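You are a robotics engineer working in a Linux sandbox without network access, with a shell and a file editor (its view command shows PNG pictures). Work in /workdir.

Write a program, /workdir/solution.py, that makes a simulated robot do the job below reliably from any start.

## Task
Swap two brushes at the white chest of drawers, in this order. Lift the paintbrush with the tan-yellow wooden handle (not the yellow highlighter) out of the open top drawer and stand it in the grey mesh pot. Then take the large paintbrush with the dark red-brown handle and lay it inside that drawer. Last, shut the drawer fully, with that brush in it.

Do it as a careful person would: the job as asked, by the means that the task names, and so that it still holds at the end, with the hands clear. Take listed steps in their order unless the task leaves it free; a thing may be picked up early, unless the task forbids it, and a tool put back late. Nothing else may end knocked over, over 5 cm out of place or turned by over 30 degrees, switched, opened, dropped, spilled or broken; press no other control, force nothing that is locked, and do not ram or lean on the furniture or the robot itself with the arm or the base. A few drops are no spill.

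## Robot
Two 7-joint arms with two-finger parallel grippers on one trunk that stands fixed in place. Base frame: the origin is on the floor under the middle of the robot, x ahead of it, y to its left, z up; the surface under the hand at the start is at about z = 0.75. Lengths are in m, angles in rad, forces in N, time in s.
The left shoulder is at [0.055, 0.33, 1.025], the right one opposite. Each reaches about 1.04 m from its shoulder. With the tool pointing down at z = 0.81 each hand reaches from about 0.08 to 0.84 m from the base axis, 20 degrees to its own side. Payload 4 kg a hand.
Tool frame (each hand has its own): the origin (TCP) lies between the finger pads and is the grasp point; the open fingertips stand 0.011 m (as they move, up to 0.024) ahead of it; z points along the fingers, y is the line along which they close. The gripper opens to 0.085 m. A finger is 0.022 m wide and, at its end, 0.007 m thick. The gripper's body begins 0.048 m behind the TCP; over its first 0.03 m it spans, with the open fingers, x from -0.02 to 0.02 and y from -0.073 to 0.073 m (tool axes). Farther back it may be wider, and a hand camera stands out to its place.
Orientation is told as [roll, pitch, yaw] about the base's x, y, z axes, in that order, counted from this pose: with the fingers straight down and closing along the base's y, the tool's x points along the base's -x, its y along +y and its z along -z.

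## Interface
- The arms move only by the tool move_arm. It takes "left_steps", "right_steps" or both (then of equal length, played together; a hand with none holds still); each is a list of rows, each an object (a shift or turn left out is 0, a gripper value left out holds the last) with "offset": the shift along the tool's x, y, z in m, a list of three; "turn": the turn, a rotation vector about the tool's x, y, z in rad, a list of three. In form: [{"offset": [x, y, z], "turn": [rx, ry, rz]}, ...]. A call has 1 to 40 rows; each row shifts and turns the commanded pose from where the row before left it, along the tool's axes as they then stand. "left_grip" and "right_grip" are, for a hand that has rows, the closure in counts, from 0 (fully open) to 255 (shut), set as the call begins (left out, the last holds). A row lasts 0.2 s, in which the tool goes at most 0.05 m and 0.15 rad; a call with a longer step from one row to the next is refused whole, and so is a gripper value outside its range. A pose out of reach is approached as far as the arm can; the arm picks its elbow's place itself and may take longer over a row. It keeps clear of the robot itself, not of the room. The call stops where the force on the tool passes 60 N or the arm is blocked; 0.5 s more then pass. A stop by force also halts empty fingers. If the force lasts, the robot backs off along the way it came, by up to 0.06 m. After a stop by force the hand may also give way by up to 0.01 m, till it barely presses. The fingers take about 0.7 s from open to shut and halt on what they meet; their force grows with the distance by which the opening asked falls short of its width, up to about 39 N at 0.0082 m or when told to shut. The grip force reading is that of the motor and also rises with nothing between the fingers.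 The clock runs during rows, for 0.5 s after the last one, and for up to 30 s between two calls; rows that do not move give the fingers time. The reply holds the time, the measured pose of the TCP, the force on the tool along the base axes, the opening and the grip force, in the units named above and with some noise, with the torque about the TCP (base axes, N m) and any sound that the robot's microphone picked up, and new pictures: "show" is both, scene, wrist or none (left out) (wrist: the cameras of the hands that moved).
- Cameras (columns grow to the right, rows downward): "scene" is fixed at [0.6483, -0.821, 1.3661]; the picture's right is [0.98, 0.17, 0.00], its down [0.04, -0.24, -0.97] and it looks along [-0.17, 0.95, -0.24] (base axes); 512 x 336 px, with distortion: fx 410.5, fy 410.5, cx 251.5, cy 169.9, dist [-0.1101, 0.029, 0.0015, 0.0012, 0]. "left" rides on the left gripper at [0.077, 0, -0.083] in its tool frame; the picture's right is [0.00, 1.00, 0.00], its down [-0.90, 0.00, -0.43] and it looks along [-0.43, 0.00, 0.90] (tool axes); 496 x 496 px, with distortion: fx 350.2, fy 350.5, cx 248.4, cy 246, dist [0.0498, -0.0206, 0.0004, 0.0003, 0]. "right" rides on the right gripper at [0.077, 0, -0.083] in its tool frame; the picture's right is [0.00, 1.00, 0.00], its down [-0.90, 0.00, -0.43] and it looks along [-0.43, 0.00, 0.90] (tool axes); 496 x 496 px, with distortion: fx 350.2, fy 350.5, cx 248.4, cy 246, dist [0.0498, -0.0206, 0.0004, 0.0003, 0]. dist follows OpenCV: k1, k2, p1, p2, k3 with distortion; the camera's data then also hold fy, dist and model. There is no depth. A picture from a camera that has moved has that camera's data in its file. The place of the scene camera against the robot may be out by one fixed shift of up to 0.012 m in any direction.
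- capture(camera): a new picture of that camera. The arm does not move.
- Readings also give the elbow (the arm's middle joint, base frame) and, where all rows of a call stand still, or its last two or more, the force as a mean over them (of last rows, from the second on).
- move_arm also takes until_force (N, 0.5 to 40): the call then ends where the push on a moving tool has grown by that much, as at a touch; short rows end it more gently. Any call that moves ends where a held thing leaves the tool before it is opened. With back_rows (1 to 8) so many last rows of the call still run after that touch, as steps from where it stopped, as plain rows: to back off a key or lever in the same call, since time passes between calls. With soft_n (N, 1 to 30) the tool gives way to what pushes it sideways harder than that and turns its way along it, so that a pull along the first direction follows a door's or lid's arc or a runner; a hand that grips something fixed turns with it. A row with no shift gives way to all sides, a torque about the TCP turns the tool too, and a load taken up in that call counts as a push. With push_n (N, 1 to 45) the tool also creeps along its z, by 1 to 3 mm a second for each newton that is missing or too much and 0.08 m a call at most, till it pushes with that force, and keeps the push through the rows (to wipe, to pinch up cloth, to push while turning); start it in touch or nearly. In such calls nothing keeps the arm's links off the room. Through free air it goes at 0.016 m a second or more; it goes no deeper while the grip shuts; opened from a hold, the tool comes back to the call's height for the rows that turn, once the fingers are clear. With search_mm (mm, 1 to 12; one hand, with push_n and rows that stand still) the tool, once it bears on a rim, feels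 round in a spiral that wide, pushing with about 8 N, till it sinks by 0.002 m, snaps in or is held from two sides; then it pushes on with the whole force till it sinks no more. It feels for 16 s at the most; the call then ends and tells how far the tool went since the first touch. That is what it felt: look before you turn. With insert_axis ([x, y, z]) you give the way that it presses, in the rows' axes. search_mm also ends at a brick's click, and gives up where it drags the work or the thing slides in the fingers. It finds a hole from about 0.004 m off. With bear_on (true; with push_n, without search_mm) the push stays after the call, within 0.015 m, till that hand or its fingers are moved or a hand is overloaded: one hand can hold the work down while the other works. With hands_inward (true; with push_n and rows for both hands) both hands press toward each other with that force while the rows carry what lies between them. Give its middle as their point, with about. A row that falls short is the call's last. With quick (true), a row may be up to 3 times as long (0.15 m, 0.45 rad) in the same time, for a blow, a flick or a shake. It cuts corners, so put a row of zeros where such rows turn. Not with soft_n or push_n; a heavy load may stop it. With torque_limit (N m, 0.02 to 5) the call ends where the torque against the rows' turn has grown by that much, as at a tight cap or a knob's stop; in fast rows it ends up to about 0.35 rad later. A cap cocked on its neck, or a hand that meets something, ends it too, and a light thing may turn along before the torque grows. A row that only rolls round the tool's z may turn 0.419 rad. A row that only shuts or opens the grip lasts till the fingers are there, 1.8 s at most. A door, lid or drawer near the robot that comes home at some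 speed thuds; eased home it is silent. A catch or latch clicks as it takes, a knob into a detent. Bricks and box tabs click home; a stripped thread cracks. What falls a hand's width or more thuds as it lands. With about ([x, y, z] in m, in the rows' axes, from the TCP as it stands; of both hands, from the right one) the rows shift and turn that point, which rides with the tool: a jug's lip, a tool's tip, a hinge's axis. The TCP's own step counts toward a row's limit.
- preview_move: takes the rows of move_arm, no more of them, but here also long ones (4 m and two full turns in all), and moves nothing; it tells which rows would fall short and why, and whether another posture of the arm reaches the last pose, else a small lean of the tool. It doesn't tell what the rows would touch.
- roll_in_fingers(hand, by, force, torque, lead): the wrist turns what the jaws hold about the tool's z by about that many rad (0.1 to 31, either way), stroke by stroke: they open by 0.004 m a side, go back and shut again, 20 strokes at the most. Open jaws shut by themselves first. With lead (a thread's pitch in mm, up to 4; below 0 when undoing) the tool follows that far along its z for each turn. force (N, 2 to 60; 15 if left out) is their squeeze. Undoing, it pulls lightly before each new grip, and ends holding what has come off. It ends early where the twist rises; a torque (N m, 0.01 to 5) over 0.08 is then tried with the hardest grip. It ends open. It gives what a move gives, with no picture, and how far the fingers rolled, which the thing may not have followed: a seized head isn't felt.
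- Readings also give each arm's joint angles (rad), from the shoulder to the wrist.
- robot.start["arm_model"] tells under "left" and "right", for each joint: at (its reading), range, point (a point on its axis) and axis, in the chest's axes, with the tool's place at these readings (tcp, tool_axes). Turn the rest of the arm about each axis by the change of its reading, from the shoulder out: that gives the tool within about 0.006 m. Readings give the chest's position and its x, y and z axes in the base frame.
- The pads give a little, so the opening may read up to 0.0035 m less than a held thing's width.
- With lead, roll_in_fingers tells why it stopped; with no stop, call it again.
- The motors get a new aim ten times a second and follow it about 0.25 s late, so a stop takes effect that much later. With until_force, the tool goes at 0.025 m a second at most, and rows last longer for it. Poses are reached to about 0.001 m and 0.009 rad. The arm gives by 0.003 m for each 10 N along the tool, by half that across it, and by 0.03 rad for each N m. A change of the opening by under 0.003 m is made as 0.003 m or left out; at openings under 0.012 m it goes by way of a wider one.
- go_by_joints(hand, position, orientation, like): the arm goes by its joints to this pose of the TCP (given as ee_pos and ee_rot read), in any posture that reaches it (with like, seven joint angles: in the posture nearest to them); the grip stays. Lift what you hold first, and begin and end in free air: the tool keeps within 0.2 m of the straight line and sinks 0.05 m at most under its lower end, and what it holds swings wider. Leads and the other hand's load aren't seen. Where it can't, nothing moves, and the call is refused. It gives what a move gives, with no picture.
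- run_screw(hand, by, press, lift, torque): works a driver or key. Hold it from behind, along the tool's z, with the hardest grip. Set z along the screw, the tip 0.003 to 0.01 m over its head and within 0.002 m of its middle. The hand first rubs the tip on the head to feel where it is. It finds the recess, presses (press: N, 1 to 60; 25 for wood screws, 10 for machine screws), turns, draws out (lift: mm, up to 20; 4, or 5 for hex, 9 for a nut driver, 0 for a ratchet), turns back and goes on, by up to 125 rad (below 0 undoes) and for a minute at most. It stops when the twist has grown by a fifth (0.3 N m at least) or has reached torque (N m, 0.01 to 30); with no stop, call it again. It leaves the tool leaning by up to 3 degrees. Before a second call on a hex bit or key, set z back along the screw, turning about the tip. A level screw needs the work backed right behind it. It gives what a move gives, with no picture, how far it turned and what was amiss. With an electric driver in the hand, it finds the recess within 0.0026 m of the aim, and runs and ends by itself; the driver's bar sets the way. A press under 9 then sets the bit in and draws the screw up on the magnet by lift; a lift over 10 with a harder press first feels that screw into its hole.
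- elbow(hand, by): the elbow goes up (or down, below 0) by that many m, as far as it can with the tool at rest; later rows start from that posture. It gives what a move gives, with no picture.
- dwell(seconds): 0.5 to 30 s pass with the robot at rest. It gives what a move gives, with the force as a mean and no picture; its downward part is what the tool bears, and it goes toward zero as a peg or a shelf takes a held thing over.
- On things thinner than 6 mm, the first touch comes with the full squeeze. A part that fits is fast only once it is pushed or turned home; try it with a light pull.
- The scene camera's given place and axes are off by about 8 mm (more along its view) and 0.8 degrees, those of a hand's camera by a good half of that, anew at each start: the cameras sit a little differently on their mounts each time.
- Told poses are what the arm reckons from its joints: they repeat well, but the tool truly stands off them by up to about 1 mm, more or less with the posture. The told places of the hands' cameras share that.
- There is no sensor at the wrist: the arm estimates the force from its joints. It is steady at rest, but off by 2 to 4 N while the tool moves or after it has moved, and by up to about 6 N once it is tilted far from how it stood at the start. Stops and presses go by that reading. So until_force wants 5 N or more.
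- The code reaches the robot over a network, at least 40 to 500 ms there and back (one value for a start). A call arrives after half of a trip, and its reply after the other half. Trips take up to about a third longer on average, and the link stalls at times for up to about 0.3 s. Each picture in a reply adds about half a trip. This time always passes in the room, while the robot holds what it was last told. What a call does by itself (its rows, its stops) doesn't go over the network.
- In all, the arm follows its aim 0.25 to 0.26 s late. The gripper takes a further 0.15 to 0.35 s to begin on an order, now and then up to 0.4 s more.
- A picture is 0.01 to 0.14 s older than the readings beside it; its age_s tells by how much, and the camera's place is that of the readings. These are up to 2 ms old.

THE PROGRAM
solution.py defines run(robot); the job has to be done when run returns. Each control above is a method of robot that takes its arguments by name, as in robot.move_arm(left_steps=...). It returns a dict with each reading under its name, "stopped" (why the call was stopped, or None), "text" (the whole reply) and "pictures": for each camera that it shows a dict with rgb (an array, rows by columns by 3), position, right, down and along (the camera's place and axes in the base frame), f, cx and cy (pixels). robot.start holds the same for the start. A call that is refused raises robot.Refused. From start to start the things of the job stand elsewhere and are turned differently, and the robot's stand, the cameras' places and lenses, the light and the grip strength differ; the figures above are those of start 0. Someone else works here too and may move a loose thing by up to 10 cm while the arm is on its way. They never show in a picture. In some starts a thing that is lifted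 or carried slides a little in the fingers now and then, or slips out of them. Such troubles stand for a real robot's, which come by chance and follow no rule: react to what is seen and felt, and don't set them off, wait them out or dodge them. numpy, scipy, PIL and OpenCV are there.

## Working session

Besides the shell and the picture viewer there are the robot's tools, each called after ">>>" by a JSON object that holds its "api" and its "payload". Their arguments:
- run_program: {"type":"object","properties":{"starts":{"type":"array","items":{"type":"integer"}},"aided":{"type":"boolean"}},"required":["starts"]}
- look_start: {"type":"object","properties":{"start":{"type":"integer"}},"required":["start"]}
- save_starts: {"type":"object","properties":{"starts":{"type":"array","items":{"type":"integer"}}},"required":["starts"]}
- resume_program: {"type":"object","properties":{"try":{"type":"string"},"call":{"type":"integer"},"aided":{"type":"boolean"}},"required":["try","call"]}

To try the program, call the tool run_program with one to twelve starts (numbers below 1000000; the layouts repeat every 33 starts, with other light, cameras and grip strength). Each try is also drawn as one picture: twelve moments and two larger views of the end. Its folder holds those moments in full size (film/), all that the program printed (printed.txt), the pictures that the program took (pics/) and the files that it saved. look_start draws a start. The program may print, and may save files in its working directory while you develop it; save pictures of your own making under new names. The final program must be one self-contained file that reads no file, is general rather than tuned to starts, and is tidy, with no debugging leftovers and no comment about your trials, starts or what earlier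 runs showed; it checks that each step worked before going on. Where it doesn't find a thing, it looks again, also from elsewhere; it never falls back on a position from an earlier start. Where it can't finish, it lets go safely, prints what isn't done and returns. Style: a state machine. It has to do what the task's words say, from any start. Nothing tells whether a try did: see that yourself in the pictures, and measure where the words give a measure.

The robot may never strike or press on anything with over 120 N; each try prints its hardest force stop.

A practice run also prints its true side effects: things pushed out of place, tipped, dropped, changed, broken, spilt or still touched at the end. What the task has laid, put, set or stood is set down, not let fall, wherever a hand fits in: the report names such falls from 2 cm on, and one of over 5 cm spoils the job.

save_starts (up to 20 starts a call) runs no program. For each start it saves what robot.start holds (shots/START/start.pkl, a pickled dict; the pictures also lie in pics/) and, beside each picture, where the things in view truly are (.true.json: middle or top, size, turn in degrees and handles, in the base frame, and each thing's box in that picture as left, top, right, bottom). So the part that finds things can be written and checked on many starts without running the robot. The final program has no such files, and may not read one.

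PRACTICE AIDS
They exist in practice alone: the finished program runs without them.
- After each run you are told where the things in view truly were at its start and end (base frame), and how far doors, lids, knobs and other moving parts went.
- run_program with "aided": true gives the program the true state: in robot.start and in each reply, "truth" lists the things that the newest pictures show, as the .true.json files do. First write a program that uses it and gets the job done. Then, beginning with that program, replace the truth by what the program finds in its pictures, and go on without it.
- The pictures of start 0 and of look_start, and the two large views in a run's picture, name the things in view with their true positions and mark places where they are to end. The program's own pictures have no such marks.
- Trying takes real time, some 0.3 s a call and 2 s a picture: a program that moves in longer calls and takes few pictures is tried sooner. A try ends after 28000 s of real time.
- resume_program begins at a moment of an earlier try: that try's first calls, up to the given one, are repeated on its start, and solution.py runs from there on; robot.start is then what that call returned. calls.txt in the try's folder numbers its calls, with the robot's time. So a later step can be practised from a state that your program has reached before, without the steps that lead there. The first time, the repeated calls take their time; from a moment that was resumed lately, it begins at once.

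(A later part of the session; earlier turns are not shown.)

```bash
cd /workdir && cat src/b_vision.py
```

```text
# ---------------------------------------------------------------- pictures

CAMERA_ON_TOOL = Pose(np.array([0.077, 0.0, -0.083]),
                      np.array([[0.0, -0.9025, -0.4307], [1.0, 0.0, 0.0], [0.0, -0.4307, 0.9025]]))


def sample(image, pixels):
    return map_coordinates(image, [pixels[..., 1], pixels[..., 0]], order=1, mode="nearest")


def mount_pose(error):
    """A camera's true pose in its told frame, from three shifts and a roll."""
    return Pose(error[:3], Rotation.from_rotvec([0.0, 0.0, error[3]]).as_matrix())


class View:
    """A picture of a hand's camera, with the error of its mount taken out."""

    def __init__(self, picture, opening, mount_error):
        told = Pose(np.asarray(picture["position"], float),
                    np.column_stack([picture["right"], picture["down"], picture["along"]]))
        self.mount = mount_pose(mount_error)
        self.camera = Pose(told.world(self.mount.position), told.axes @ self.mount.axes)
        self.focal = np.array([picture["f"], picture.get("fy", picture["f"])])
        self.centre = np.array([picture["cx"], picture["cy"]])
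        self.distortion = np.asarray(picture.get("dist", np.zeros(5)), float)
        self.log_rgb = cv2.GaussianBlur(np.log(picture["rgb"].astype(np.float32) + 6), (0, 0), 0.6)
        self.open_area = self.area_beside_fingers(opening)

    def pixels(self, local):
        """Pixel places of points given in the camera's frame."""
        depth = np.maximum(local[..., 2:], 1e-3)
        x, y = np.moveaxis(np.clip(local[..., :2] / depth, -1.2, 1.2), -1, 0)
        k1, k2, p1, p2, k3 = self.distortion
        r2 = x * x + y * y
        radial = 1 + r2 * (k1 + r2 * (k2 + r2 * k3))
        column = x * radial + 2 * p1 * x * y + p2 * (r2 + 2 * x * x)
        row = y * radial + 2 * p2 * x * y + p1 * (r2 + 2 * y * y)
        return np.stack([column, row], -1) * self.focal + self.centre

    def area_beside_fingers(self, opening):
        area = np.ones(self.log_rgb.shape[:2], np.uint8)
        area[-24:] = 0
        inner, tip = opening / 2 - 0.0008, fingertip(opening) + 0.001
        outline = [(0.012, inner, tip), (-0.013, inner, tip), (0.012, inner + 0.015, tip),
                   (0.02, inner + 0.045, tip - 0.04), (0.02, 0.08, -0.07),
                   (-0.013, inner, -0.06), (0.012, inner, -0.06)]
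        for side in (-1, 1):
            corners = self.mount.local(CAMERA_ON_TOOL.local(np.array(outline) * [1, side, 1]))
            cv2.fillConvexPoly(area, cv2.convexHull(self.pixels(corners).astype(np.int32)), 0)
        return cv2.erode(area, np.ones((5, 5), np.uint8), borderValue=0)

    def read(self, points):
        """Log colours at a grid of points, and which of the points are in sight."""
        local = self.camera.local(points)
        pixels = self.pixels(local).astype(np.float32)
        colours = cv2.remap(self.log_rgb, pixels, None, cv2.INTER_LINEAR,
                            borderMode=cv2.BORDER_REPLICATE)
        seen = cv2.remap(self.open_area, pixels, None, cv2.INTER_NEAREST) > 0
        return colours, seen & (local[..., 2] > 0.02)


def measure_mount(pictures, opening):
    """The mount error that lays the pads' known edges on those seen with open fingers."""
    views = [View(picture, opening, np.zeros(4)) for picture in pictures]
    light = np.mean([view.log_rgb.mean(2) for view in views], 0)
    inner, tip = opening / 2, 0.0105
    edges = [((0.010, inner + 0.002, -0.022), (0.010, inner + 0.002, 0.008), (0, 1, 0), 12),
             ((-0.012, inner, -0.022), (-0.012, inner, 0.008), (-1, 0, 0), 12),
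             ((-0.007, inner, tip), (0.007, inner, tip), (0, 0, 1), 10),
             ((0.010, inner + 0.0005, tip), (0.010, inner + 0.003, tip), (0, 0, 1), 5)]
    points, normals = [], []
    for (first, last, lighter, count), side in itertools.product(edges, (-1, 1)):
        line = np.linspace(first, last, count) * [1, side, 1]
        start, end, beside = views[0].pixels(CAMERA_ON_TOOL.local(
            [line[0], line[-1], line[0] + 0.001 * np.array(lighter) * [1, side, 1]]))
        normal = unit((end - start)[::-1] * [-1, 1])
        points.append(CAMERA_ON_TOOL.local(line))
        normals.append(np.tile(normal * np.sign(normal @ (beside - start)), (count, 1)))
    points, normals = np.vstack(points), np.vstack(normals)

    def contrast(image, local, reach, gain):
        pixels = views[0].pixels(local)
        step = sample(image, pixels + reach * normals) - sample(image, pixels - reach * normals)
        return np.tanh(gain * step).mean(-1)

    across, along = np.arange(-0.012, 0.0121, 0.00075), np.arange(-0.018, 0.0181, 0.0015)
    shifts = np.array(list(itertools.product(across, across, along)))
    blurred = cv2.GaussianBlur(light, (0, 0), 1.4)
    shift = shifts[contrast(blurred, points - shifts[:, None], 2.5, 4.0).argmax()]
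    fits = []
    for roll in (-0.015, 0.0, 0.015):
        guess = np.append(shift, roll)
        simplex = np.vstack([guess, guess + np.diag([5e-4, 5e-4, 1e-3, 5e-3])])
        fits.append(minimize(lambda error: -contrast(light, mount_pose(error).local(points), 1.2, 1.5),
                             guess, method="Nelder-Mead",
                             options={"initial_simplex": simplex, "xatol": 2e-5, "fatol": 1e-5}))
    best = min(fits, key=lambda fit: fit.fun)
    return best.x if -best.fun > 0.3 else None


def edge_profile(view, points):
    """For each row of a grid, how clearly a straight edge runs along it (0 to 1)."""
    colours, seen = view.read(points)
    step = np.gradient(cv2.blur(colours.mean(2), (5, 1)), axis=0) * seen
    return np.abs(np.tanh(step / 0.04).sum(1)) / np.maximum(seen.sum(1), 0.4 * seen.shape[1])


def fit_chest(views, height=None):
    """The chest, of this height if given, whose long edges best match those in the views; or None."""
    drop, reach, pitch = 0.4, (-0.2, 0.8), 0.0015

    def profile(view, yaw):
        plane = Pose(view.camera.position - drop * UP, turn(UP, yaw))
        return edge_profile(view, grid(plane, reach, (-0.25, 0.25), pitch)[:, ::2])

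    def sharpest(yaws):
        return max(yaws, key=lambda yaw: sum((profile(view, yaw) ** 3).sum() for view in views))

    yaw = sharpest(sharpest(np.arange(-40, 40.1, 1.0)) + np.arange(-0.8, 0.81, 0.2))
    axes = turn(UP, yaw)
    lowest_eye = min(view.camera.position[2] for view in views)
    us = np.arange(0.1, 1.1, 0.001)
    zs = np.arange(0.55, lowest_eye - 0.15, 0.001) if height is None else np.array([height])
    top, front = 0.0, 0.0
    for view in views:
        strength, eye = profile(view, yaw), view.camera.position @ axes

        def evidence(u, w):
            offset = (us[:, None] + u - eye[0]) * drop / (eye[2] - zs - w)
            return np.interp(offset, np.arange(*reach, pitch), strength, 0.0, 0.0)

        top = top + evidence(0, -TOP_THICKNESS) + 0.5 * evidence(0, 0)
        front = front + evidence(FRONT_THICKNESS, FRONT_TOP_W) + evidence(0, FRONT_TOP_W)
        front = front + 0.5 * evidence(0, FRONT_BOTTOM_W) * (us[:, None] > eye[0])
    scores = {}
    for gap in range(120, 400):
        total = top[gap:] + front[:-gap]
        i, k = np.unravel_index(total.argmax(), total.shape)
        scores[gap * 0.001, us[i + gap], zs[k]] = total[i, k]
    gap, u, z = max(scores, key=scores.get)
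    if height is None and scores[gap, u, z] < 1.1 * len(views):
        return None
    v = np.mean([view.camera.position @ axes[:, 1] for view in views])
    return centre_chest(Chest(Pose(axes @ [u, v, z], axes), gap + FRONT_SHUT_U), views)


def centre_chest(chest, views):
    """Shift the chest sideways till its knobs and the ends of its long edges fit."""
    span, pitch = (-0.8, 0.8), 0.002
    shifts, vs = np.arange(-0.33, 0.33, pitch), np.arange(*span, pitch)
    score = np.zeros_like(shifts)
    knob_u = chest.outer_u - KNOB_AHEAD
    for view in views:
        colours, seen = view.read(chest.sheet((knob_u - 0.012, knob_u + 0.012), span, KNOB_W, pitch))
        busy = np.tanh(np.abs(np.gradient(colours.mean(2), axis=1)) / 0.1).mean(0) * seen.all(0)
        busy = np.convolve(busy, np.hanning(21) / 10, "same")
        score += np.interp(shifts - KNOB_V, vs, busy) + np.interp(shifts + KNOB_V, vs, busy)
        for u, w, half_width in ((chest.inner_u, FRONT_TOP_W, FRONT_HALF_WIDTH),
                                 (0.0, -TOP_THICKNESS, TOP_HALF_WIDTH)):
            colours, seen = view.read(chest.sheet((u - 0.006, u + 0.007), span, w, pitch))
            edge = np.tanh(np.abs(np.diff(colours.mean(2), axis=0)).max(0) / 0.05)
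            length = np.cumsum((edge - 0.6) * seen.all(0)) * pitch
            score += 3 * (np.interp(shifts + half_width, vs, length)
                          - np.interp(shifts - half_width, vs, length))
    return replace(chest, frame=chest.frame.shifted(shifts[score.argmax()] * chest.frame.axes[:, 1]))


def tint(colours, white):
    """Hue in degrees, saturation and log brightness of log colours, against white."""
    red, green, blue = np.moveaxis(colours - white, -1, 0)
    return (np.degrees(np.arctan2(red - green, green - blue)),
            np.hypot(red - green, green - blue), (red + green + blue) / 3)


def ramp(value, low, high):
    return np.clip((value - low) / (high - low), 0, 1)


def handle_likeness(kind, colours, white):
    """How much each colour is that of the brush's handle (0 to 1)."""
    hue, saturation, brightness = tint(colours, white)
    return (np.interp(hue, kind.hues, HUE_LIKENESS)
            * ramp(saturation, 0.45 * kind.saturation, kind.saturation)
            * ramp(brightness, kind.lightest, kind.lightest - 0.3)).astype(np.float32)


def find_brush(view, kind, sheet, hidden, toward=None):
    """The brush that lies in the plane of a grid of points, or None.

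    hidden(points) tells which points of the plane are out of sight; toward, where
    it is known, is roughly the way that the bristles point.
    """
    colours, seen = view.read(sheet)
    seen &= ~hidden(sheet)
    if seen.sum() < 500:
        return None
    white = np.median(colours[seen], axis=0)
    pitch = np.linalg.norm(sheet[1, 0] - sheet[0, 0])
    normal = unit(np.cross(sheet[1, 0] - sheet[0, 0], sheet[0, 1] - sheet[0, 0]))
    likeness = cv2.GaussianBlur(handle_likeness(kind, colours, white) * seen, (0, 0), 0.001 / pitch)
    broad = cv2.getStructuringElement(cv2.MORPH_ELLIPSE, (2 * int(0.011 / pitch) + 1,) * 2)
    narrow = cv2.morphologyEx(likeness, cv2.MORPH_TOPHAT, broad)
    points, weights = sheet[narrow > 0.25], narrow[narrow > 0.25]
    for _ in range(4):
        if len(points) < 20:
            return None
        middle, direction, members = strongest_line(points, weights, normal, kind.handle)
        brush = match_along(view, kind, middle, direction, normal, white, hidden, toward)
        if brush is not None:
            return brush
        points, weights = points[~members], weights[~members]
    return None


def strongest_line(points, weights, normal, length):
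    """Middle, direction and members of the heaviest narrow strip among coplanar points."""
    first = unit(np.cross(normal, np.eye(3)[np.abs(normal).argmin()]))
    best = (-1.0, None)
    for angle in range(0, 180, 2):
        along = turn(normal, angle) @ first
        places = np.column_stack([points @ along / 0.01, points @ np.cross(normal, along) / 0.002])
        cells = (places - places.min(0)).astype(int)
        votes = np.zeros(cells.max(0) + 1, np.float32)
        np.add.at(votes, tuple(cells.T), weights)
        votes = cv2.boxFilter(votes, -1, (5, 2 * int(length / 0.02) + 1), normalize=False,
                              borderType=cv2.BORDER_CONSTANT)
        if votes.max() > best[0]:
            peak = np.unravel_index(votes.argmax(), votes.shape)
            best = (votes.max(), (np.abs(cells - peak) <= [length / 0.02, 2]).all(1))
    members = best[1]
    for _ in range(3):
        middle = np.average(points[members], axis=0, weights=weights[members])
        offsets = points - middle
        spread = (offsets[members] * weights[members, None]).T @ offsets[members]
        direction = np.linalg.eigh(spread)[1][:, -1]
        members = ((np.abs(offsets @ np.cross(normal, direction)) < 0.008)
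                   & (np.abs(offsets @ direction) < 0.6 * length))
    return middle, direction, members | best[1]


def match_along(view, kind, middle, direction, normal, white, hidden, toward):
    """Slide the pattern of handle, ferrule and bristles along a line; None if it fits nowhere."""
    places, feet = np.arange(-0.25, 0.25, 0.001), np.arange(-0.2, 0.2, 0.001)
    offsets = [-0.013, -0.008, -0.002, -0.001, 0.0, 0.001, 0.002, 0.008, 0.013]
    strip = middle + places[:, None, None] * direction + np.outer(offsets, np.cross(normal, direction))
    colours, seen = view.read(strip)
    seen = (seen & ~hidden(strip))[:, 2:7].all(1)
    likeness, brightness = handle_likeness(kind, colours, white), colours.mean(2)
    wood = np.sort(likeness[:, 2:7], axis=1)[:, -3:].mean(1)
    dark = ramp(brightness[:, [0, 1, 7, 8]].max(1) - brightness[:, 3:6].mean(1), 0.2, 0.6)
    head = kind.handle + kind.ferrule
    fits = []
    for sign in (-1, 1) if toward is None else [np.copysign(1, direction @ toward)]:
        run = sign * (places - feet[:, None])
        handle = seen & (run > 0) & (run < kind.handle)
        bare = seen & (((run > -0.02) & (run <= 0)) | ((run >= kind.handle) & (run < head)))
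        bristles = seen & (run > head + 0.002) & (run < kind.length - 0.007)
        score = handle @ (wood - 0.3) - bare @ (wood - 0.3) + bristles @ (dark - 0.5)
        k = score.argmax()
        fits.append((score[k], Brush(kind, middle + feet[k] * direction, sign * direction),
                     handle[k], bare[k], bristles[k]))
    _, brush, handle, bare, bristles = max(fits, key=lambda fit: fit[0])
    if handle.sum() < 50 or bare.sum() < 6:
        return None
    core, beside = wood[handle].mean(), likeness[handle].mean(0)[[1, 7]]
    if toward is not None:
        shaped = beside.min() < 0.5 * core
    elif bristles.sum() >= 8:
        shaped = beside.min() < 0.5 * core and dark[bristles].mean() > 0.3
    else:
        shaped = beside.max() < 0.4 * core
    return brush if shaped and core > 0.7 and wood[bare].mean() < 0.6 * core else None


def find_brush_near(view, expected, chest, toward=None):
    """The brush at or near the place where it is expected, or None."""
    facing = view.camera.position - expected.middle if expected.is_steep else UP
    across = unit(np.cross(facing, expected.direction))
    plane = Pose(expected.middle, np.column_stack([expected.direction, across,
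                                                   np.cross(expected.direction, across)]))
    return find_brush(view, expected.kind, grid(plane, (-0.2, 0.2), (-0.12, 0.12), 0.001),
                      partial(chest.hides, view.camera.position), toward)


def find_held_brush(view, expected, hand):
    """The brush between the fingers of a hand in view, in that hand's frame like the expected; or None."""
    def behind_fingers(points):
        local = hand.local(points)
        return (np.abs(local[..., 0]) < 0.02) & (local[..., 2] < 0.032)

    plane = Pose(hand.position, hand.axes @ turn([1, 0, 0], 90))
    brush = find_brush(view, expected.kind, grid(plane, (-0.21, 0.21), (-0.13, 0.17), 0.001),
                       behind_fingers, hand.axes @ expected.direction)
    if brush is None:
        return None
    load = brush.seen_from(hand)
    return load if load.distance_to(PAD_POINT) < 0.022 else None


def parallax(brush, first_eye, second_eye):
    """The angle between two eyes, round the brush's axis."""
    first, second = (unit(np.cross(eye - brush.foot, brush.direction)) for eye in (first_eye, second_eye))
    return np.degrees(np.arccos(np.clip(first @ second, -1, 1)))


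def triangulate(views, rough, chest):
    """The brush in space, from two views and a first guess; None if they do not agree on it."""
    eyes, brush = [view.camera.position for view in views], rough
    for _ in range(2):
        sightings = [find_brush_near(view, brush, chest) for view in views]
        if not all(sightings):
            return None
        rays = [seen.at(rough.kind.handle / 2) - eye for eye, seen in zip(eyes, sightings)]
        normals = [unit(np.cross(ray, seen.direction)) for ray, seen in zip(rays, sightings)]
        direction = unit(np.cross(*normals))
        direction *= np.sign(direction @ sightings[0].direction)
        middles = [eye + ray * ((other_eye - eye) @ normal) / (ray @ normal)
                   for eye, ray, other_eye, normal in zip(eyes, rays, eyes[::-1], normals[::-1])]
        brush = Brush(rough.kind, np.mean(middles, 0) - rough.kind.handle / 2 * direction, direction)
    return brush if np.linalg.norm(middles[0] - middles[1]) < 0.02 else None


def find_standing_brush(views, kind, pot):
    """The brush that stands on the pot's bottom and leans on its rim, or None."""
    around = np.array([heading(angle) for angle in range(0, 360, 6)])
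    feet = pot + POT_BOTTOM * UP + np.vstack([radius * around[::2] for radius in (0.034, 0.022, 0.01)])
    rests = pot + POT_HEIGHT * UP + (POT_RADIUS - BRUSH_RADIUS - 0.002) * around
    feet, rests = np.repeat(feet, len(rests), 0), np.tile(rests, (len(feet), 1))
    directions = (rests - feet) / np.linalg.norm(rests - feet, axis=1, keepdims=True)
    points = feet[:, None] + np.linspace(0.04, kind.handle - 0.004, 24)[:, None] * directions[:, None]
    shares = []
    for view in views:
        colours, seen = view.read(points)
        surroundings = view.read(pot + 0.07 * around[None])[0][0]
        likeness = handle_likeness(replace(kind, saturation=0.2), colours, np.median(surroundings, 0))
        shares.append((likeness * seen).mean(1))
    best = np.sum(shares, 0).argmax()
    return Brush(kind, feet[best], directions[best]) if np.array(shares)[:, best].min() > 0.45 else None


class Clutter:
    """Where things lie on a level white surface, told by their local contrast."""

    def __init__(self, view, sheet, hidden):
        colours, seen = view.read(sheet)
        self.origin = sheet[0, 0]
        self.steps = np.array([sheet[0, 1] - sheet[0, 0], sheet[1, 0] - sheet[0, 0]])
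        self.pitch = np.linalg.norm(self.steps[0])
        levels = np.clip(colours * 45, 0, 255).astype(np.uint8)
        ground = cv2.medianBlur(levels, 2 * int(0.025 / self.pitch) + 1) / 45
        _, saturation, brightness = tint(cv2.GaussianBlur(colours, (0, 0), 1.0), ground)
        self.map = np.maximum(ramp(saturation, 0.07, 0.2), ramp(np.abs(brightness), 0.12, 0.4))
        self.map[~seen | hidden(sheet)] = 0.3

    def at(self, points, blur):
        cells = (points - self.origin) @ self.steps.T / self.pitch ** 2
        return sample(cv2.GaussianBlur(self.map, (0, 0), blur / self.pitch), cells)


def find_pot(view, chest, near=None):
    """The middle of the pot's foot on the chest's top, from its outline; or None."""
    arc, wall = np.radians(np.linspace(-72, 72, 14)), np.linspace(0.012, POT_HEIGHT - 0.012, 7)
    angles = np.concatenate([arc, np.pi + 1.15 * arc, np.repeat([-1.42, 1.42], 7)])
    heights = np.concatenate([np.zeros(14), np.full(14, POT_HEIGHT), wall, wall])

    def outline(centres, reach):
        """Contrast along the base's near arc, the rim's far arc and the two walls."""
        to_eye = view.camera.position - centres
        around = np.arctan2(to_eye[:, 1:2], to_eye[:, 0:1]) + angles
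        spokes = np.stack([np.cos(around), np.sin(around), np.zeros_like(around)], -1)
        axis = centres[:, None] + np.outer(heights, UP)
        inner, inner_seen = view.read(axis + (POT_RADIUS - reach) * spokes)
        outer, outer_seen = view.read(axis + (POT_RADIUS + reach) * spokes)
        _, saturation, darker = tint(outer, inner)
        step = np.tanh(darker / 0.12) * ramp(saturation, 0.3, 0.15) * ramp(darker, 1.5, 1.1)
        step = np.where(heights > 0, np.maximum(step, -0.8 * step), step)   # sunlit mesh is light
        return (step * (inner_seen & outer_seen)).reshape(-1, 3, 14).mean(2)

    centres = chest.sheet((0.02, TOP_DEPTH - 0.02), (-TOP_HALF_WIDTH, TOP_HALF_WIDTH), 0.0, 0.0035)
    centres = centres.reshape(-1, 3)
    if near is not None:
        centres = centres[np.linalg.norm(centres - near, axis=1) < 0.15]
    rough = centres[outline(centres, 0.004).sum(1).argmax()]
    centres = grid(Pose(rough, np.eye(3)), (-0.008, 0.008), (-0.008, 0.008), 0.0005).reshape(-1, 3)
    parts = outline(centres, 0.0025)
    best = parts.sum(1).argmax()
    return centres[best] if parts[best].min() > 0.35 and parts[best].mean() > 0.6 else None
```

```bash
cd /workdir && cat src/c_motion.py
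```

```text
# ---------------------------------------------------------------- the hands and the room

FULLY_OPEN, PINCH_OPENING, RELEASE_OPENING, RETAKE_OPENING = 0.085, 0.021, 0.03, 0.046
TOUCH_FORCE = 7.0
HOVER = 0.045
PUSHING_EDGE = np.array([-0.011, 0.0, fingertip(0.0)])
CAMERA_AIM = turn([0, 1, 0], -15.0) @ UP

# Postures that leave the wrist free to turn the way the job needs it.
HOME = {"left": (Pose(np.array([0.33, 0.25, 1.24]), tool_axes()),
                 [-0.2, 0.3, -1.0, 1.2, 0.3, 1.9, 2.6]),
        "right": (Pose(np.array([0.37, -0.335, 1.24]), tool_axes(6.0)),
                  [-0.6, 0.45, -1.3, 1.2, 0.4, 1.9, 2.5])}


class Hand:
    def __init__(self, robot, name):
        self.robot, self.name = robot, name
        self.mount_error, self.open_pictures = np.zeros(4), []
        self.update(robot.start)
        self.first_view = self.view(robot.start["pictures"][name])
        model = robot.start["arm_model"][name]
        shoulder, elbow, wrist = np.array(model["point"])[1::2]
        self.shoulder = robot.start["chest position"] + shoulder @ np.array(robot.start["chest axes"])
        self.arm_length = np.linalg.norm(elbow - shoulder) + np.linalg.norm(wrist - elbow)
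        self.hand_length = np.linalg.norm(model["tcp"] - wrist)

    def update(self, reply):
        rotation = Rotation.from_euler("xyz", reply[f"{self.name}_ee_rot"]).as_matrix()
        self.pose = Pose(np.array(reply[f"{self.name}_ee_pos"], float), rotation @ TOOL_DOWN)
        self.opening = reply[f"{self.name}_opening"]
        self.reply, self.stopped = reply, reply["stopped"]
        self.heard = str(reply.get("heard", ""))

    def rows(self, poses, step, swing):
        rows, last = [], self.pose
        for goal in poses:
            for pose in last.path(goal, step, swing):
                rows.append({"offset": last.local(pose.position).tolist(),
                             "turn": Rotation.from_matrix(last.axes.T @ pose.axes).as_rotvec().tolist()})
                last = pose
        return rows

    def is_near(self, pose):
        """Whether the wrist of this pose lies within the arm's length."""
        wrist = pose.position - self.hand_length * pose.axes[:, 2]
        return np.linalg.norm(wrist - self.shoulder) < self.arm_length - 0.012

    def reaches(self, poses):
        if not all(self.is_near(pose) for pose in poses):
            return False
        try:
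            reply = self.robot.preview_move(**{f"{self.name}_steps": self.rows(poses, 0.5, 1.0)})
        except self.robot.Refused:
            return False
        return "fall short" not in reply["text"]

    def send(self, rows, **options):
        for first in range(0, len(rows), 40):
            self.update(self.robot.move_arm(**{f"{self.name}_steps": rows[first:first + 40]}, **options))
            if self.stopped:
                return

    def move(self, poses, step=0.03, swing=0.1):
        """Go through the poses in free air; it is a failure not to arrive."""
        self.send(self.rows(poses, step, swing))
        distance, angle = self.pose.gap(poses[-1])
        if self.stopped or distance > 0.008 or angle > 0.06:
            raise Failure(self.stopped or f"the {self.name} hand fell short by {distance:.3f} m")

    def feel(self, poses, step, force=TOUCH_FORCE):
        """Go slowly through the poses until something is touched; True if it was."""
        self.send(self.rows(poses, step, 0.04), until_force=force)
        return bool(self.stopped)

    def grip(self, opening):
        if opening == 0 or abs(opening - self.opening) > 0.003:
            self.send([{}], **{f"{self.name}_grip": round(255 * (1 - opening / FULLY_OPEN))})

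    def go_home(self):
        pose, joints = HOME[self.name]
        orientation = Rotation.from_matrix(pose.axes @ TOOL_DOWN).as_euler("xyz")
        try:
            self.update(self.robot.go_by_joints(hand=self.name, position=pose.position.tolist(),
                                                orientation=orientation.tolist(), like=joints))
        except self.robot.Refused:
            self.move([pose])

    def view(self, picture):
        """The first pictures with open fingers also serve to measure the camera's mount."""
        if self.opening > FULLY_OPEN - 0.002 and len(self.open_pictures) < 4:
            self.open_pictures.append(picture)
            error = measure_mount(self.open_pictures, self.opening)
            if error is not None:
                self.mount_error = error
        return View(picture, self.opening, self.mount_error)

    def look(self):
        return self.view(self.robot.capture(camera=self.name)["pictures"][self.name])


def camera_pose(target, axes, distance):
    """The hand's pose that puts the target into the open part of its camera's picture."""
    return Pose(target - axes @ (distance * CAMERA_AIM + CAMERA_ON_TOOL.position), axes)


def box_points(x_range, y_range, z_range):
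    ticks = [np.linspace(low, high, 2 + int((high - low) / 0.016)) for low, high in (x_range, y_range, z_range)]
    return np.array(list(itertools.product(*ticks)))


def hand_body():
    """Points on the gripper, its cameras and the wrist, in the tool's frame."""
    ring = np.array([heading(angle) for angle in range(0, 360, 24)])
    wrist = [(0.04 if z > -0.2 else 0.046) * ring + z * UP for z in np.arange(-0.085, -0.36, -0.018)]
    return np.vstack(wrist + [box_points((-0.02, 0.02), (-0.07, 0.07), (-0.078, -0.055)),
                              box_points((-0.02, 0.02), (-0.05, 0.05), (-0.05, -0.025)),
                              box_points((0.064, 0.099), (-0.016, 0.016), (-0.113, -0.078)),
                              box_points((0.04, 0.082), (-0.046, 0.046), (-0.172, -0.128)),
                              box_points((-0.055, -0.03), (-0.019, 0.019), (-0.121, -0.078))])


@lru_cache(maxsize=64)
def finger_points(opening):
    finger = box_points((-0.011, 0.011), (opening / 2, opening / 2 + 0.008), (-0.02, fingertip(opening)))
    return np.vstack([finger, finger * [1, -1, 1]])


def finger_ends(opening):
    return np.array([(x, side * (opening / 2 + y), fingertip(opening))
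                     for x in (-0.01, 0.0, 0.01) for y in (0.0015, 0.0065) for side in (-1, 1)])


HAND_BODY = hand_body()


def hand_points(opening, load):
    """Points on the hand and its load, and the room that each of them needs."""
    parts = [(HAND_BODY, 0.009), (finger_points(opening), 0.004)]
    if load is not None:
        parts.append((load.points(), BRUSH_RADIUS + 0.005))
    return (np.vstack([points for points, _ in parts]),
            np.concatenate([np.full(len(points), room) for points, room in parts]))


def outside(excess):
    """Signed distance to a solid, from how far points lie beyond each of its bounds."""
    return np.linalg.norm(np.maximum(excess, 0), axis=1) + np.minimum(excess.max(1), 0)


class Room:
    """The solids that the hand and its load have to keep clear of."""

    def __init__(self, chest):
        self.chest = chest
        self.pot = None
        self.standing = None

    def boxes(self):
        outer, inner = self.chest.outer_u, self.chest.inner_u
        back = inner + DRAWER_DEPTH
        return np.array([
            [(0.0, -TOP_HALF_WIDTH, -TOP_THICKNESS), (TOP_DEPTH, TOP_HALF_WIDTH, 0.0)],
            [(outer, -FRONT_HALF_WIDTH, FRONT_BOTTOM_W), (inner, FRONT_HALF_WIDTH, FRONT_TOP_W)],
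            [(inner, -FRONT_HALF_WIDTH, FRONT_BOTTOM_W), (back, FRONT_HALF_WIDTH, FLOOR_W)],
            [(inner, -FRONT_HALF_WIDTH, FLOOR_W), (back, -SIDE_INNER_V, SIDE_TOP_W)],
            [(inner, SIDE_INNER_V, FLOOR_W), (back, FRONT_HALF_WIDTH, SIDE_TOP_W)],
            [(back, -TOP_HALF_WIDTH, -1.0), (TOP_DEPTH, TOP_HALF_WIDTH, 0.0)],
            [(TOP_DEPTH, -1.0, -1.0), (1.0, 1.0, 1.0)]])

    def clearance(self, points):
        """Distance of each point to the nearest solid; below zero inside one."""
        local = self.chest.frame.local(points)
        distances = [outside(np.maximum(low - local, local - high)) for low, high in self.boxes()]
        if self.pot is not None:
            x, y, z = (points - self.pot).T
            distances.append(outside(np.column_stack([np.hypot(x, y) - POT_RADIUS, z - POT_HEIGHT])))
        if self.standing is not None:
            distances.append(self.standing.distance_to(points) - 2 * BRUSH_RADIUS)
        return np.min(distances, 0)

    def fits(self, pose, opening, load=None):
        """Whether the hand, with a brush given in its own frame, has room at the pose."""
        points, needed = hand_points(opening, load)
        return (self.clearance(pose.world(points)) >= needed).all()

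    def is_free(self, poses, opening, load=None):
        """Whether it can pass through the poses; what is tight at the first may stay as tight."""
        points, needed = hand_points(opening, load)
        needed = np.minimum(needed, self.clearance(poses[0].world(points)) - 0.001)
        path = [pose for a, b in zip(poses, poses[1:]) for pose in a.path(b, 0.015, 0.1)]
        return all((self.clearance(pose.world(points)) >= needed).all() for pose in path)

    def way_out(self, contact, opening, load=None):
        """Poses that lead from a pose on the top or in the drawer up into free air, or None."""
        chest = self.chest
        rise = chest.at(0, 0, 0.07)[2] - contact.position[2]
        slides = [0.0, -0.02, -0.04, 0.02, -0.07, -0.1]
        if load is not None:
            middle_u = chest.frame.local(load.carried_to(contact).middle)[0]
            slides = (chest.inner_u / 2 - middle_u) * np.array([1.0, 0.6, 0.0])
        for slant in (UP, contact.axes[:, 2] / contact.axes[2, 2]):
            start, raised = contact.shifted(0.012 * slant), contact.shifted(HOVER * slant)
            if not (self.fits(start, opening) and self.is_free([start, raised], opening, load)):
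                continue
            if rise < 0.1:
                return [raised]
            for slide in slides:
                slid = raised.shifted(slide * chest.frame.axes[:, 0])
                poses = [raised, slid, slid.shifted((rise - HOVER) * UP)]
                if self.is_free(poses, opening, load):
                    return poses
        return None

    def routes(self, start, goal, opening, load=None):
        """Free ways from one pose to another: straight, over the top, or round a point over the drawer."""
        side = np.clip(self.chest.frame.local((start.position + goal.position) / 2)[1], -0.15, 0.05)
        hub = self.chest.at(-0.17, side, 0.16)
        level = max(start.position[2], goal.position[2])
        ways = [[goal]]
        for height in (level, level + 0.05):
            ways.append([pose.shifted((height - pose.position[2]) * UP) for pose in (start, goal)] + [goal])
        ways.append([Pose(hub, start.axes), Pose(hub, goal.axes), goal])
        rotation = Rotation.from_matrix(start.axes.T @ goal.axes).as_rotvec()
        for twist in (360, -360):
            ways.append([Pose(hub, start.axes @ Rotation.from_rotvec(share * rotation).as_matrix()
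                              @ turn(UP, share * twist)) for share in np.linspace(0, 1, 7)] + [goal])
        return (way for way in ways if self.is_free([start] + way, opening, load))


@dataclass(frozen=True)
class Pinch:
    """A way to pinch a lying brush.

    hold is the distance from its foot; side is 1 with the camera toward the foot, else -1;
    the wrist leans toward the camera's side and rolls round the brush. A skew pinch meets
    the brush at an angle and turns it as the fingers shut. Angles are in degrees.
    """
    hold: float
    side: int
    lean: float
    roll: float
    skew: float

    @property
    def opening(self):
        return PINCH_OPENING + 0.03 * abs(np.tan(np.radians(self.skew)))

    def turned(self, brush):
        direction = turn(UP, self.skew) @ brush.direction
        return Brush(brush.kind, brush.at(self.hold) - self.hold * direction, direction)

    def pose(self, brush):
        """The hand's pose, with the fingertips down to what the brush lies on."""
        direction = self.turned(brush).direction
        along = -self.side * direction
        closing = unit(np.cross(along, UP))
        upright = np.column_stack([along, closing, np.cross(along, closing)])
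        axes = upright @ turn([1, 0, 0], self.roll) @ turn([0, 1, 0], -self.lean)
        lowest = (finger_points(self.opening) @ axes[2]).min()
        return Pose(brush.at(self.hold) - (BRUSH_RADIUS + lowest) / axes[2, 2] * axes[:, 2], axes)


def carrying_pose(load, goal, fingers_toward):
    """The hand's pose that brings its load to the goal, with the closing line level."""
    closing = np.array([0.0, 1.0, 0.0])
    in_hand = np.column_stack([load.direction, closing, np.cross(load.direction, closing)])
    level = unit(np.cross(goal.direction, UP))
    options = [np.column_stack([goal.direction, across, np.cross(goal.direction, across)]) @ in_hand.T
               for across in (level, -level)]
    axes = max(options, key=lambda option: option[:, 2] @ fingers_toward)
    return Pose(goal.foot - axes @ load.foot, axes)


def levelled(load):
    """A load that sits too steeply to be laid flat, as the floor will turn it in the fingers."""
    slant = np.degrees(np.arcsin(load.direction[2]))
    back = turn([0, 1, 0], np.sign(load.direction[0]) * (slant - np.clip(slant, -40, 40)))
    return Brush(load.kind, PAD_POINT + back @ (load.foot - PAD_POINT), back @ load.direction)


def pushing_pose(chest, v, opening):
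    """The pose in which the shut fingers' tips bear on the drawer's front at this opening."""
    axes = tool_axes(np.interp(opening, (0.02, 0.16), (45.0, 12.0)), chest.yaw)
    tip = chest.at(FRONT_SHUT_U - opening, v, FRONT_TOP_W - 0.025)
    return Pose(tip - axes @ PUSHING_EDGE, axes)
```

```bash
cd /workdir && sed -n 1,320p src/d_job.py
```

```text
# ---------------------------------------------------------------- the job

class State(Enum):
    SURVEY = "measure the chest and find the pot"
    FIND = "find the brush"
    PICK = "pick the brush up"
    INSPECT = "see how the brush sits in the fingers"
    STAND = "stand the brush in the pot"
    RETAKE = "take a fallen brush that stands or leans"
    LAY = "lay the brush in the drawer"
    REVIEW = "check what is done"
    SHUT = "shut the drawer"
    RECOVER = "back out"
    GIVE_UP = "let go safely"
    END = "end"


GOALS = {TAN: "stand the tan brush in the pot",
         RED: "lay the red-brown brush in the drawer",
         State.SHUT: "shut the drawer"}
MOST_VISITS = 12
SAME_PLACE = 0.012
WITHDRAWAL = 0.08
OVER_POT, OVER_TOP = (POT_HEIGHT + 0.025) * UP, (0.025 - FLOOR_W) * UP

# High over anything in front of the robot: position and tilt of the left hand.
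LOOKOUTS = [((0.45, 0.25, 1.21), 3), ((0.52, 0.15, 1.19), 12), ((0.40, 0.05, 1.22), 0),
            ((0.40, 0.40, 1.22), 0), ((0.58, 0.25, 1.24), 25), ((0.30, 0.15, 1.24), -10)]
# Places of the chest to search: u, v, w, the hand's tilt and the camera's distance.
SEARCH = [(-0.13, -0.05, FLOOR_W, -8, 0.50), (0.10, -0.15, 0.0, 25, 0.36), (0.10, 0.15, 0.0, 25, 0.36),
          (-0.15, 0.17, FLOOR_W, -8, 0.38), (-0.15, -0.2, FLOOR_W, -8, 0.38),
          (0.0, -0.15, FLOOR_W, 20, 0.46), (0.0, 0.15, FLOOR_W, 20, 0.46),
          (0.25, -0.2, 0.0, 40, 0.42), (0.25, 0.1, 0.0, 40, 0.42)]
# Where the right camera may stand: its hand's tilt and yaw, and its distance.
STANDPOINTS = [(45, 55, 0.38), (50, 42, 0.36), (35, 68, 0.38), (58, 55, 0.34), (35, 35, 0.40)]


class Job:
    def __init__(self, robot):
        self.left, self.right = Hand(robot, "left"), Hand(robot, "right")
        self.room = None
        self.kind = TAN             # the brush whose turn it is
        self.brush = None           # where that brush lies
        self.load = None            # how it sits in the left hand, while it is held
        self.set_down = False       # whether the hand has set it down since it was last picked up
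        self.around_brush = None    # clutter beside the lying brush
        self.in_drawer = None       # clutter on the drawer's floor
        self.bad_poses = []         # where a grasp or a setting down went wrong
        self.way_back = []          # from the present contact up into free air
        self.done = set()
        self.visits = Counter()

    def run(self):
        state = State.SURVEY
        while state is not State.END:
            self.visits[state, self.kind] += 1
            if self.visits[state, self.kind] > MOST_VISITS and state is not State.RECOVER:
                state = State.GIVE_UP
            try:
                state = getattr(self, state.name.lower())()
            except (Failure, self.left.robot.Refused) as failure:
                print(f"Could not {state.value}: {failure}.")
                state = {State.SURVEY: State.END, State.RECOVER: State.GIVE_UP,
                         State.GIVE_UP: State.END}.get(state, State.RECOVER)
        missing = [words for goal, words in GOALS.items() if goal not in self.done]
        print("Not done: " + "; ".join(missing) + "." if missing else "The job is done.")

    @property
    def chest(self):
        return self.room.chest

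    # ------------------------------------------------------------ states

    def survey(self):
        self.right.go_home()
        self.left.go_home()
        views = [self.left.first_view, self.left.look()]
        for position, tilt in LOOKOUTS:
            pose = Pose(np.array(position), tool_axes(tilt))
            if not self.left.reaches([pose]):
                continue
            self.left.move([pose])
            views.append(self.left.look())
            chest = fit_chest(views[-4:]) if len(views) >= 4 else None
            if chest is not None:
                break
        else:
            raise Failure("no chest with an open drawer is in sight")
        self.room = Room(chest)
        if not any(self.note_pot(view) for view in itertools.chain(views[::-1], self.search())):
            raise Failure("the pot is nowhere in sight")
        self.room.chest = fit_chest(views[-4:], self.feel_top(views[-1]))
        self.room.pot[2] = self.chest.frame.position[2]
        return State.FIND

    def find(self):
        self.park_right()
        for count, view in enumerate(self.search()):
            hidden = partial(self.chest.hides, view.camera.position)
            if count == 0:
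                self.in_drawer = Clutter(view, self.chest.drawer_sheet(), hidden)
            self.note_pot(view)
            level = [self.chest.drawer_sheet(BRUSH_RADIUS), self.chest.top_sheet(BRUSH_RADIUS)]
            guesses = (find_brush(view, self.kind, sheet, hidden)
                       for sheet in itertools.chain(level, self.chest.slanting_sheets()))
            for rough in itertools.islice(filter(None, guesses), 3):
                brush = self.measure(rough)
                if brush is not None:
                    return self.found(brush)
        print(f"The {self.kind.name} is nowhere in sight.")
        return State.REVIEW if self.visits[State.FIND, self.kind] < 4 else State.GIVE_UP

    def found(self, brush):
        """What to do next about the lying brush."""
        if self.brush is None or brush.gap(self.brush) > SAME_PLACE:
            self.bad_poses = []
        self.brush = brush
        if brush.is_steep:
            return State.RETAKE
        if self.kind is TAN or not self.chest.holds(brush.points()):
            return State.PICK
        if not self.set_down:
            if self.visits[State.FIND, RED] < MOST_VISITS - 2:
                return State.PICK
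            print("The red-brown brush stays where it fell, inside the drawer.")
        self.done.add(RED)
        return State.REVIEW

    def pick(self):
        left = self.left
        left.grip(PINCH_OPENING)
        pinch, way_in, route = self.plan_pinch()
        planned = pinch.pose(self.brush)
        self.bad_poses.append(planned)
        left.grip(pinch.opening)
        left.move(route)
        self.descend(way_in)
        brush = find_brush_near(left.look(), self.brush, self.chest, self.brush.direction)
        if brush is None or brush.gap(self.brush) > SAME_PLACE:
            raise Failure("it is not where it was")
        grasp = pinch.pose(brush)
        left.move([grasp.shifted(way_in[0].position - planned.position)])
        if self.lower(grasp, 0.005) > 0.004:
            raise Failure("a finger came down on something")
        last_seen = find_brush_near(left.look(), brush, self.chest, brush.direction) or brush
        if last_seen.distance_to(left.pose.world(PAD_POINT)) > 0.011:
            raise Failure("it is not between the fingers")
        self.take(pinch.turned(brush))
        self.way_back = self.room.way_out(left.pose, PINCH_OPENING, self.load) or way_in
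        self.back_out()
        return State.INSPECT

    def inspect(self):
        left, chest = self.left, self.chest
        nearest = np.clip(chest.frame.local(left.pose.position)[1], -0.21, 0.0)

        def over_drawer(axes, v=nearest, w=0.08):
            return Pose(chest.at(chest.inner_u / 2, v, w) - axes @ self.load.middle * [1, 1, 0], axes)

        if chest.frame.local(left.pose.position)[0] > 0:
            self.go(over_drawer(left.pose.axes))
        poses = [over_drawer(tool_axes(0.0, chest.yaw + yaw), *place)
                 for yaw in (-10, -45, 135, 170) for place in ((nearest, 0.08), (-0.1, 0.13))]
        if not any(map(self.go, sorted(poses, key=lambda pose: left.pose.gap(pose)[1]))):
            raise Failure("there is no way to the right hand's camera")
        for view in self.observe(left.pose.position):
            load = find_held_brush(view, self.load, left.pose)
            if load is not None:
                self.load = load
                return State.STAND if self.kind is TAN else State.LAY
        print(f"The {self.kind.name} does not show between the fingers.")
        return State.LAY

    def stand(self):
        left, room = self.left, self.room
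        for attempt in range(6):
            plan = self.plan_stand()
            if plan is None:
                print("The brush cannot be stood in the pot as it is held.")
                return State.LAY
            seat, route = plan
            correction = self.load.carried_to(route[-1]).gap(self.load.carried_to(left.pose))
            left.move(route)
            if attempt > 0 and correction < 0.008:
                break
            self.watch_pot_and_load()
        else:
            raise Failure("the brush and the pot do not keep still")
        self.way_back = route[-1:]
        if self.lower(seat, 0.0) > 0.03:
            raise Failure("the brush met something on its way in")
        pot = room.pot
        if self.note_pot(self.right.look()) and np.linalg.norm(room.pot - pot) > 0.025:
            raise Failure("the pot has moved")
        self.way_back = [left.pose.shifted(-WITHDRAWAL * seat.axes[:, 2])]
        room.standing = self.load.carried_to(left.pose)
        self.let_go(RELEASE_OPENING)
        return State.REVIEW

    def retake(self):
        left = self.left
        left.grip(RETAKE_OPENING)
        grasp, lifted, route = self.plan_retake()
        self.bad_poses.append(grasp)
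        left.move(route)
        self.way_back = route[-1:]
        if left.feel([grasp], 0.004):
            raise Failure("the hand met something")
        self.take(self.brush)
        self.way_back = [lifted]
        self.back_out()
        return State.STAND if self.kind is TAN else State.INSPECT

    def lay(self):
        self.park_right()
        contact, way_in, route = self.plan_lay()
        self.bad_poses.append(contact)
        self.left.move(route)
        self.descend(way_in)
        if self.lower(contact, 0.01) > 0.01 and self.visits[State.LAY, self.kind] < 5:
            raise Failure("the brush came down on something")
        self.let_go(PINCH_OPENING)
        return State.FIND

    def review(self):
        self.park_right()
        self.room.standing = self.see_into_pot()
        if self.room.standing is None:
            self.done.discard(TAN)
            self.kind = TAN
            return State.FIND
        if self.kind is TAN and not self.set_down:
            if self.visits[State.RETAKE, TAN] < MOST_VISITS // 2:
                return self.found(self.room.standing)
            print("The tan brush stays as it fell, standing in the pot.")
        self.done.add(TAN)
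        if self.kind is TAN:
            self.kind, self.set_down = RED, False
        return State.SHUT if RED in self.done else State.FIND

    def shut(self):
        left = self.left
        left.grip(0.0)
        v, route = self.plan_push()
        left.move(route)
        self.way_back = [left.pose]
        if left.feel([pushing_pose(self.chest, v, self.chest.opening + 0.03)], 0.005, 10):
            raise Failure("the hand met something in front of the drawer")
        try:
            for force in (15, 28, 40):
                clicked = self.push(v, force)
                if clicked:
                    break
                left.move([left.pose.shifted(-0.006 * self.chest.frame.axes[:, 0])])
        finally:
            clear = left.pose.shifted(-0.06 * self.chest.frame.axes[:, 0] + 0.01 * UP)
            self.way_back = [clear, clear.shifted(0.17 * UP)]
        left.move([left.pose.shifted(-0.02 * self.chest.frame.axes[:, 0])])
        self.push(v, TOUCH_FORCE, slow_from=0.03)
        if self.chest.opening > (0.012 if clicked else 0.005):
            raise Failure(f"it stays open by {self.chest.opening:.3f} m")
        self.done.add(State.SHUT)
        self.back_out()
        left.grip(FULLY_OPEN)
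        return State.END

    def recover(self):
        left = self.left
        if self.load is None and self.way_back and 0.004 < left.opening < 0.018:
            left.grip(PINCH_OPENING)
        for _ in range(2):
            with suppress(Failure):
                self.back_out()
        self.way_back = []
        if self.load is not None and left.opening < 0.004:
            print(f"The {self.kind.name} has slipped out of the fingers.")
            self.load = None
        if self.load is not None:
            return State.INSPECT
        self.park_right()
        if self.visits[State.RECOVER, self.kind] % 4 == 0 and self.go(HOME["left"][0]):
            left.go_home()
        if {TAN, RED} <= self.done:
            return State.SHUT
        return State.REVIEW if self.kind is TAN and self.visits[State.STAND, TAN] else State.FIND

    def give_up(self):
        """Set down what the hand holds, in the drawer or else right under it, and lift the hand clear."""
        left = self.left
        with suppress(Failure):
            self.back_out()
            if self.load is not None:
                self.lay()
        if self.load is not None:
            self.way_back = self.way_back or [left.pose]
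            left.feel([left.pose.shifted(-0.4 * UP)], 0.005)
            left.grip(PINCH_OPENING)
        self.back_out()
        return State.END

    # ------------------------------------------------------------ moving

    def route(self, goal, then=()):
        """A free way for the left hand to the goal, from which it also reaches the poses after it."""
        left = self.left
        if all(left.is_near(pose) for pose in [goal, *then]):
            for way in self.room.routes(left.pose, goal, left.opening, self.load):
                if left.reaches([*way, *then]):
                    return way
        return None

    def go(self, goal):
        way = self.route(goal)
        if way is not None:
            self.left.move(way)
        return way is not None

    def descend(self, way_in):
```

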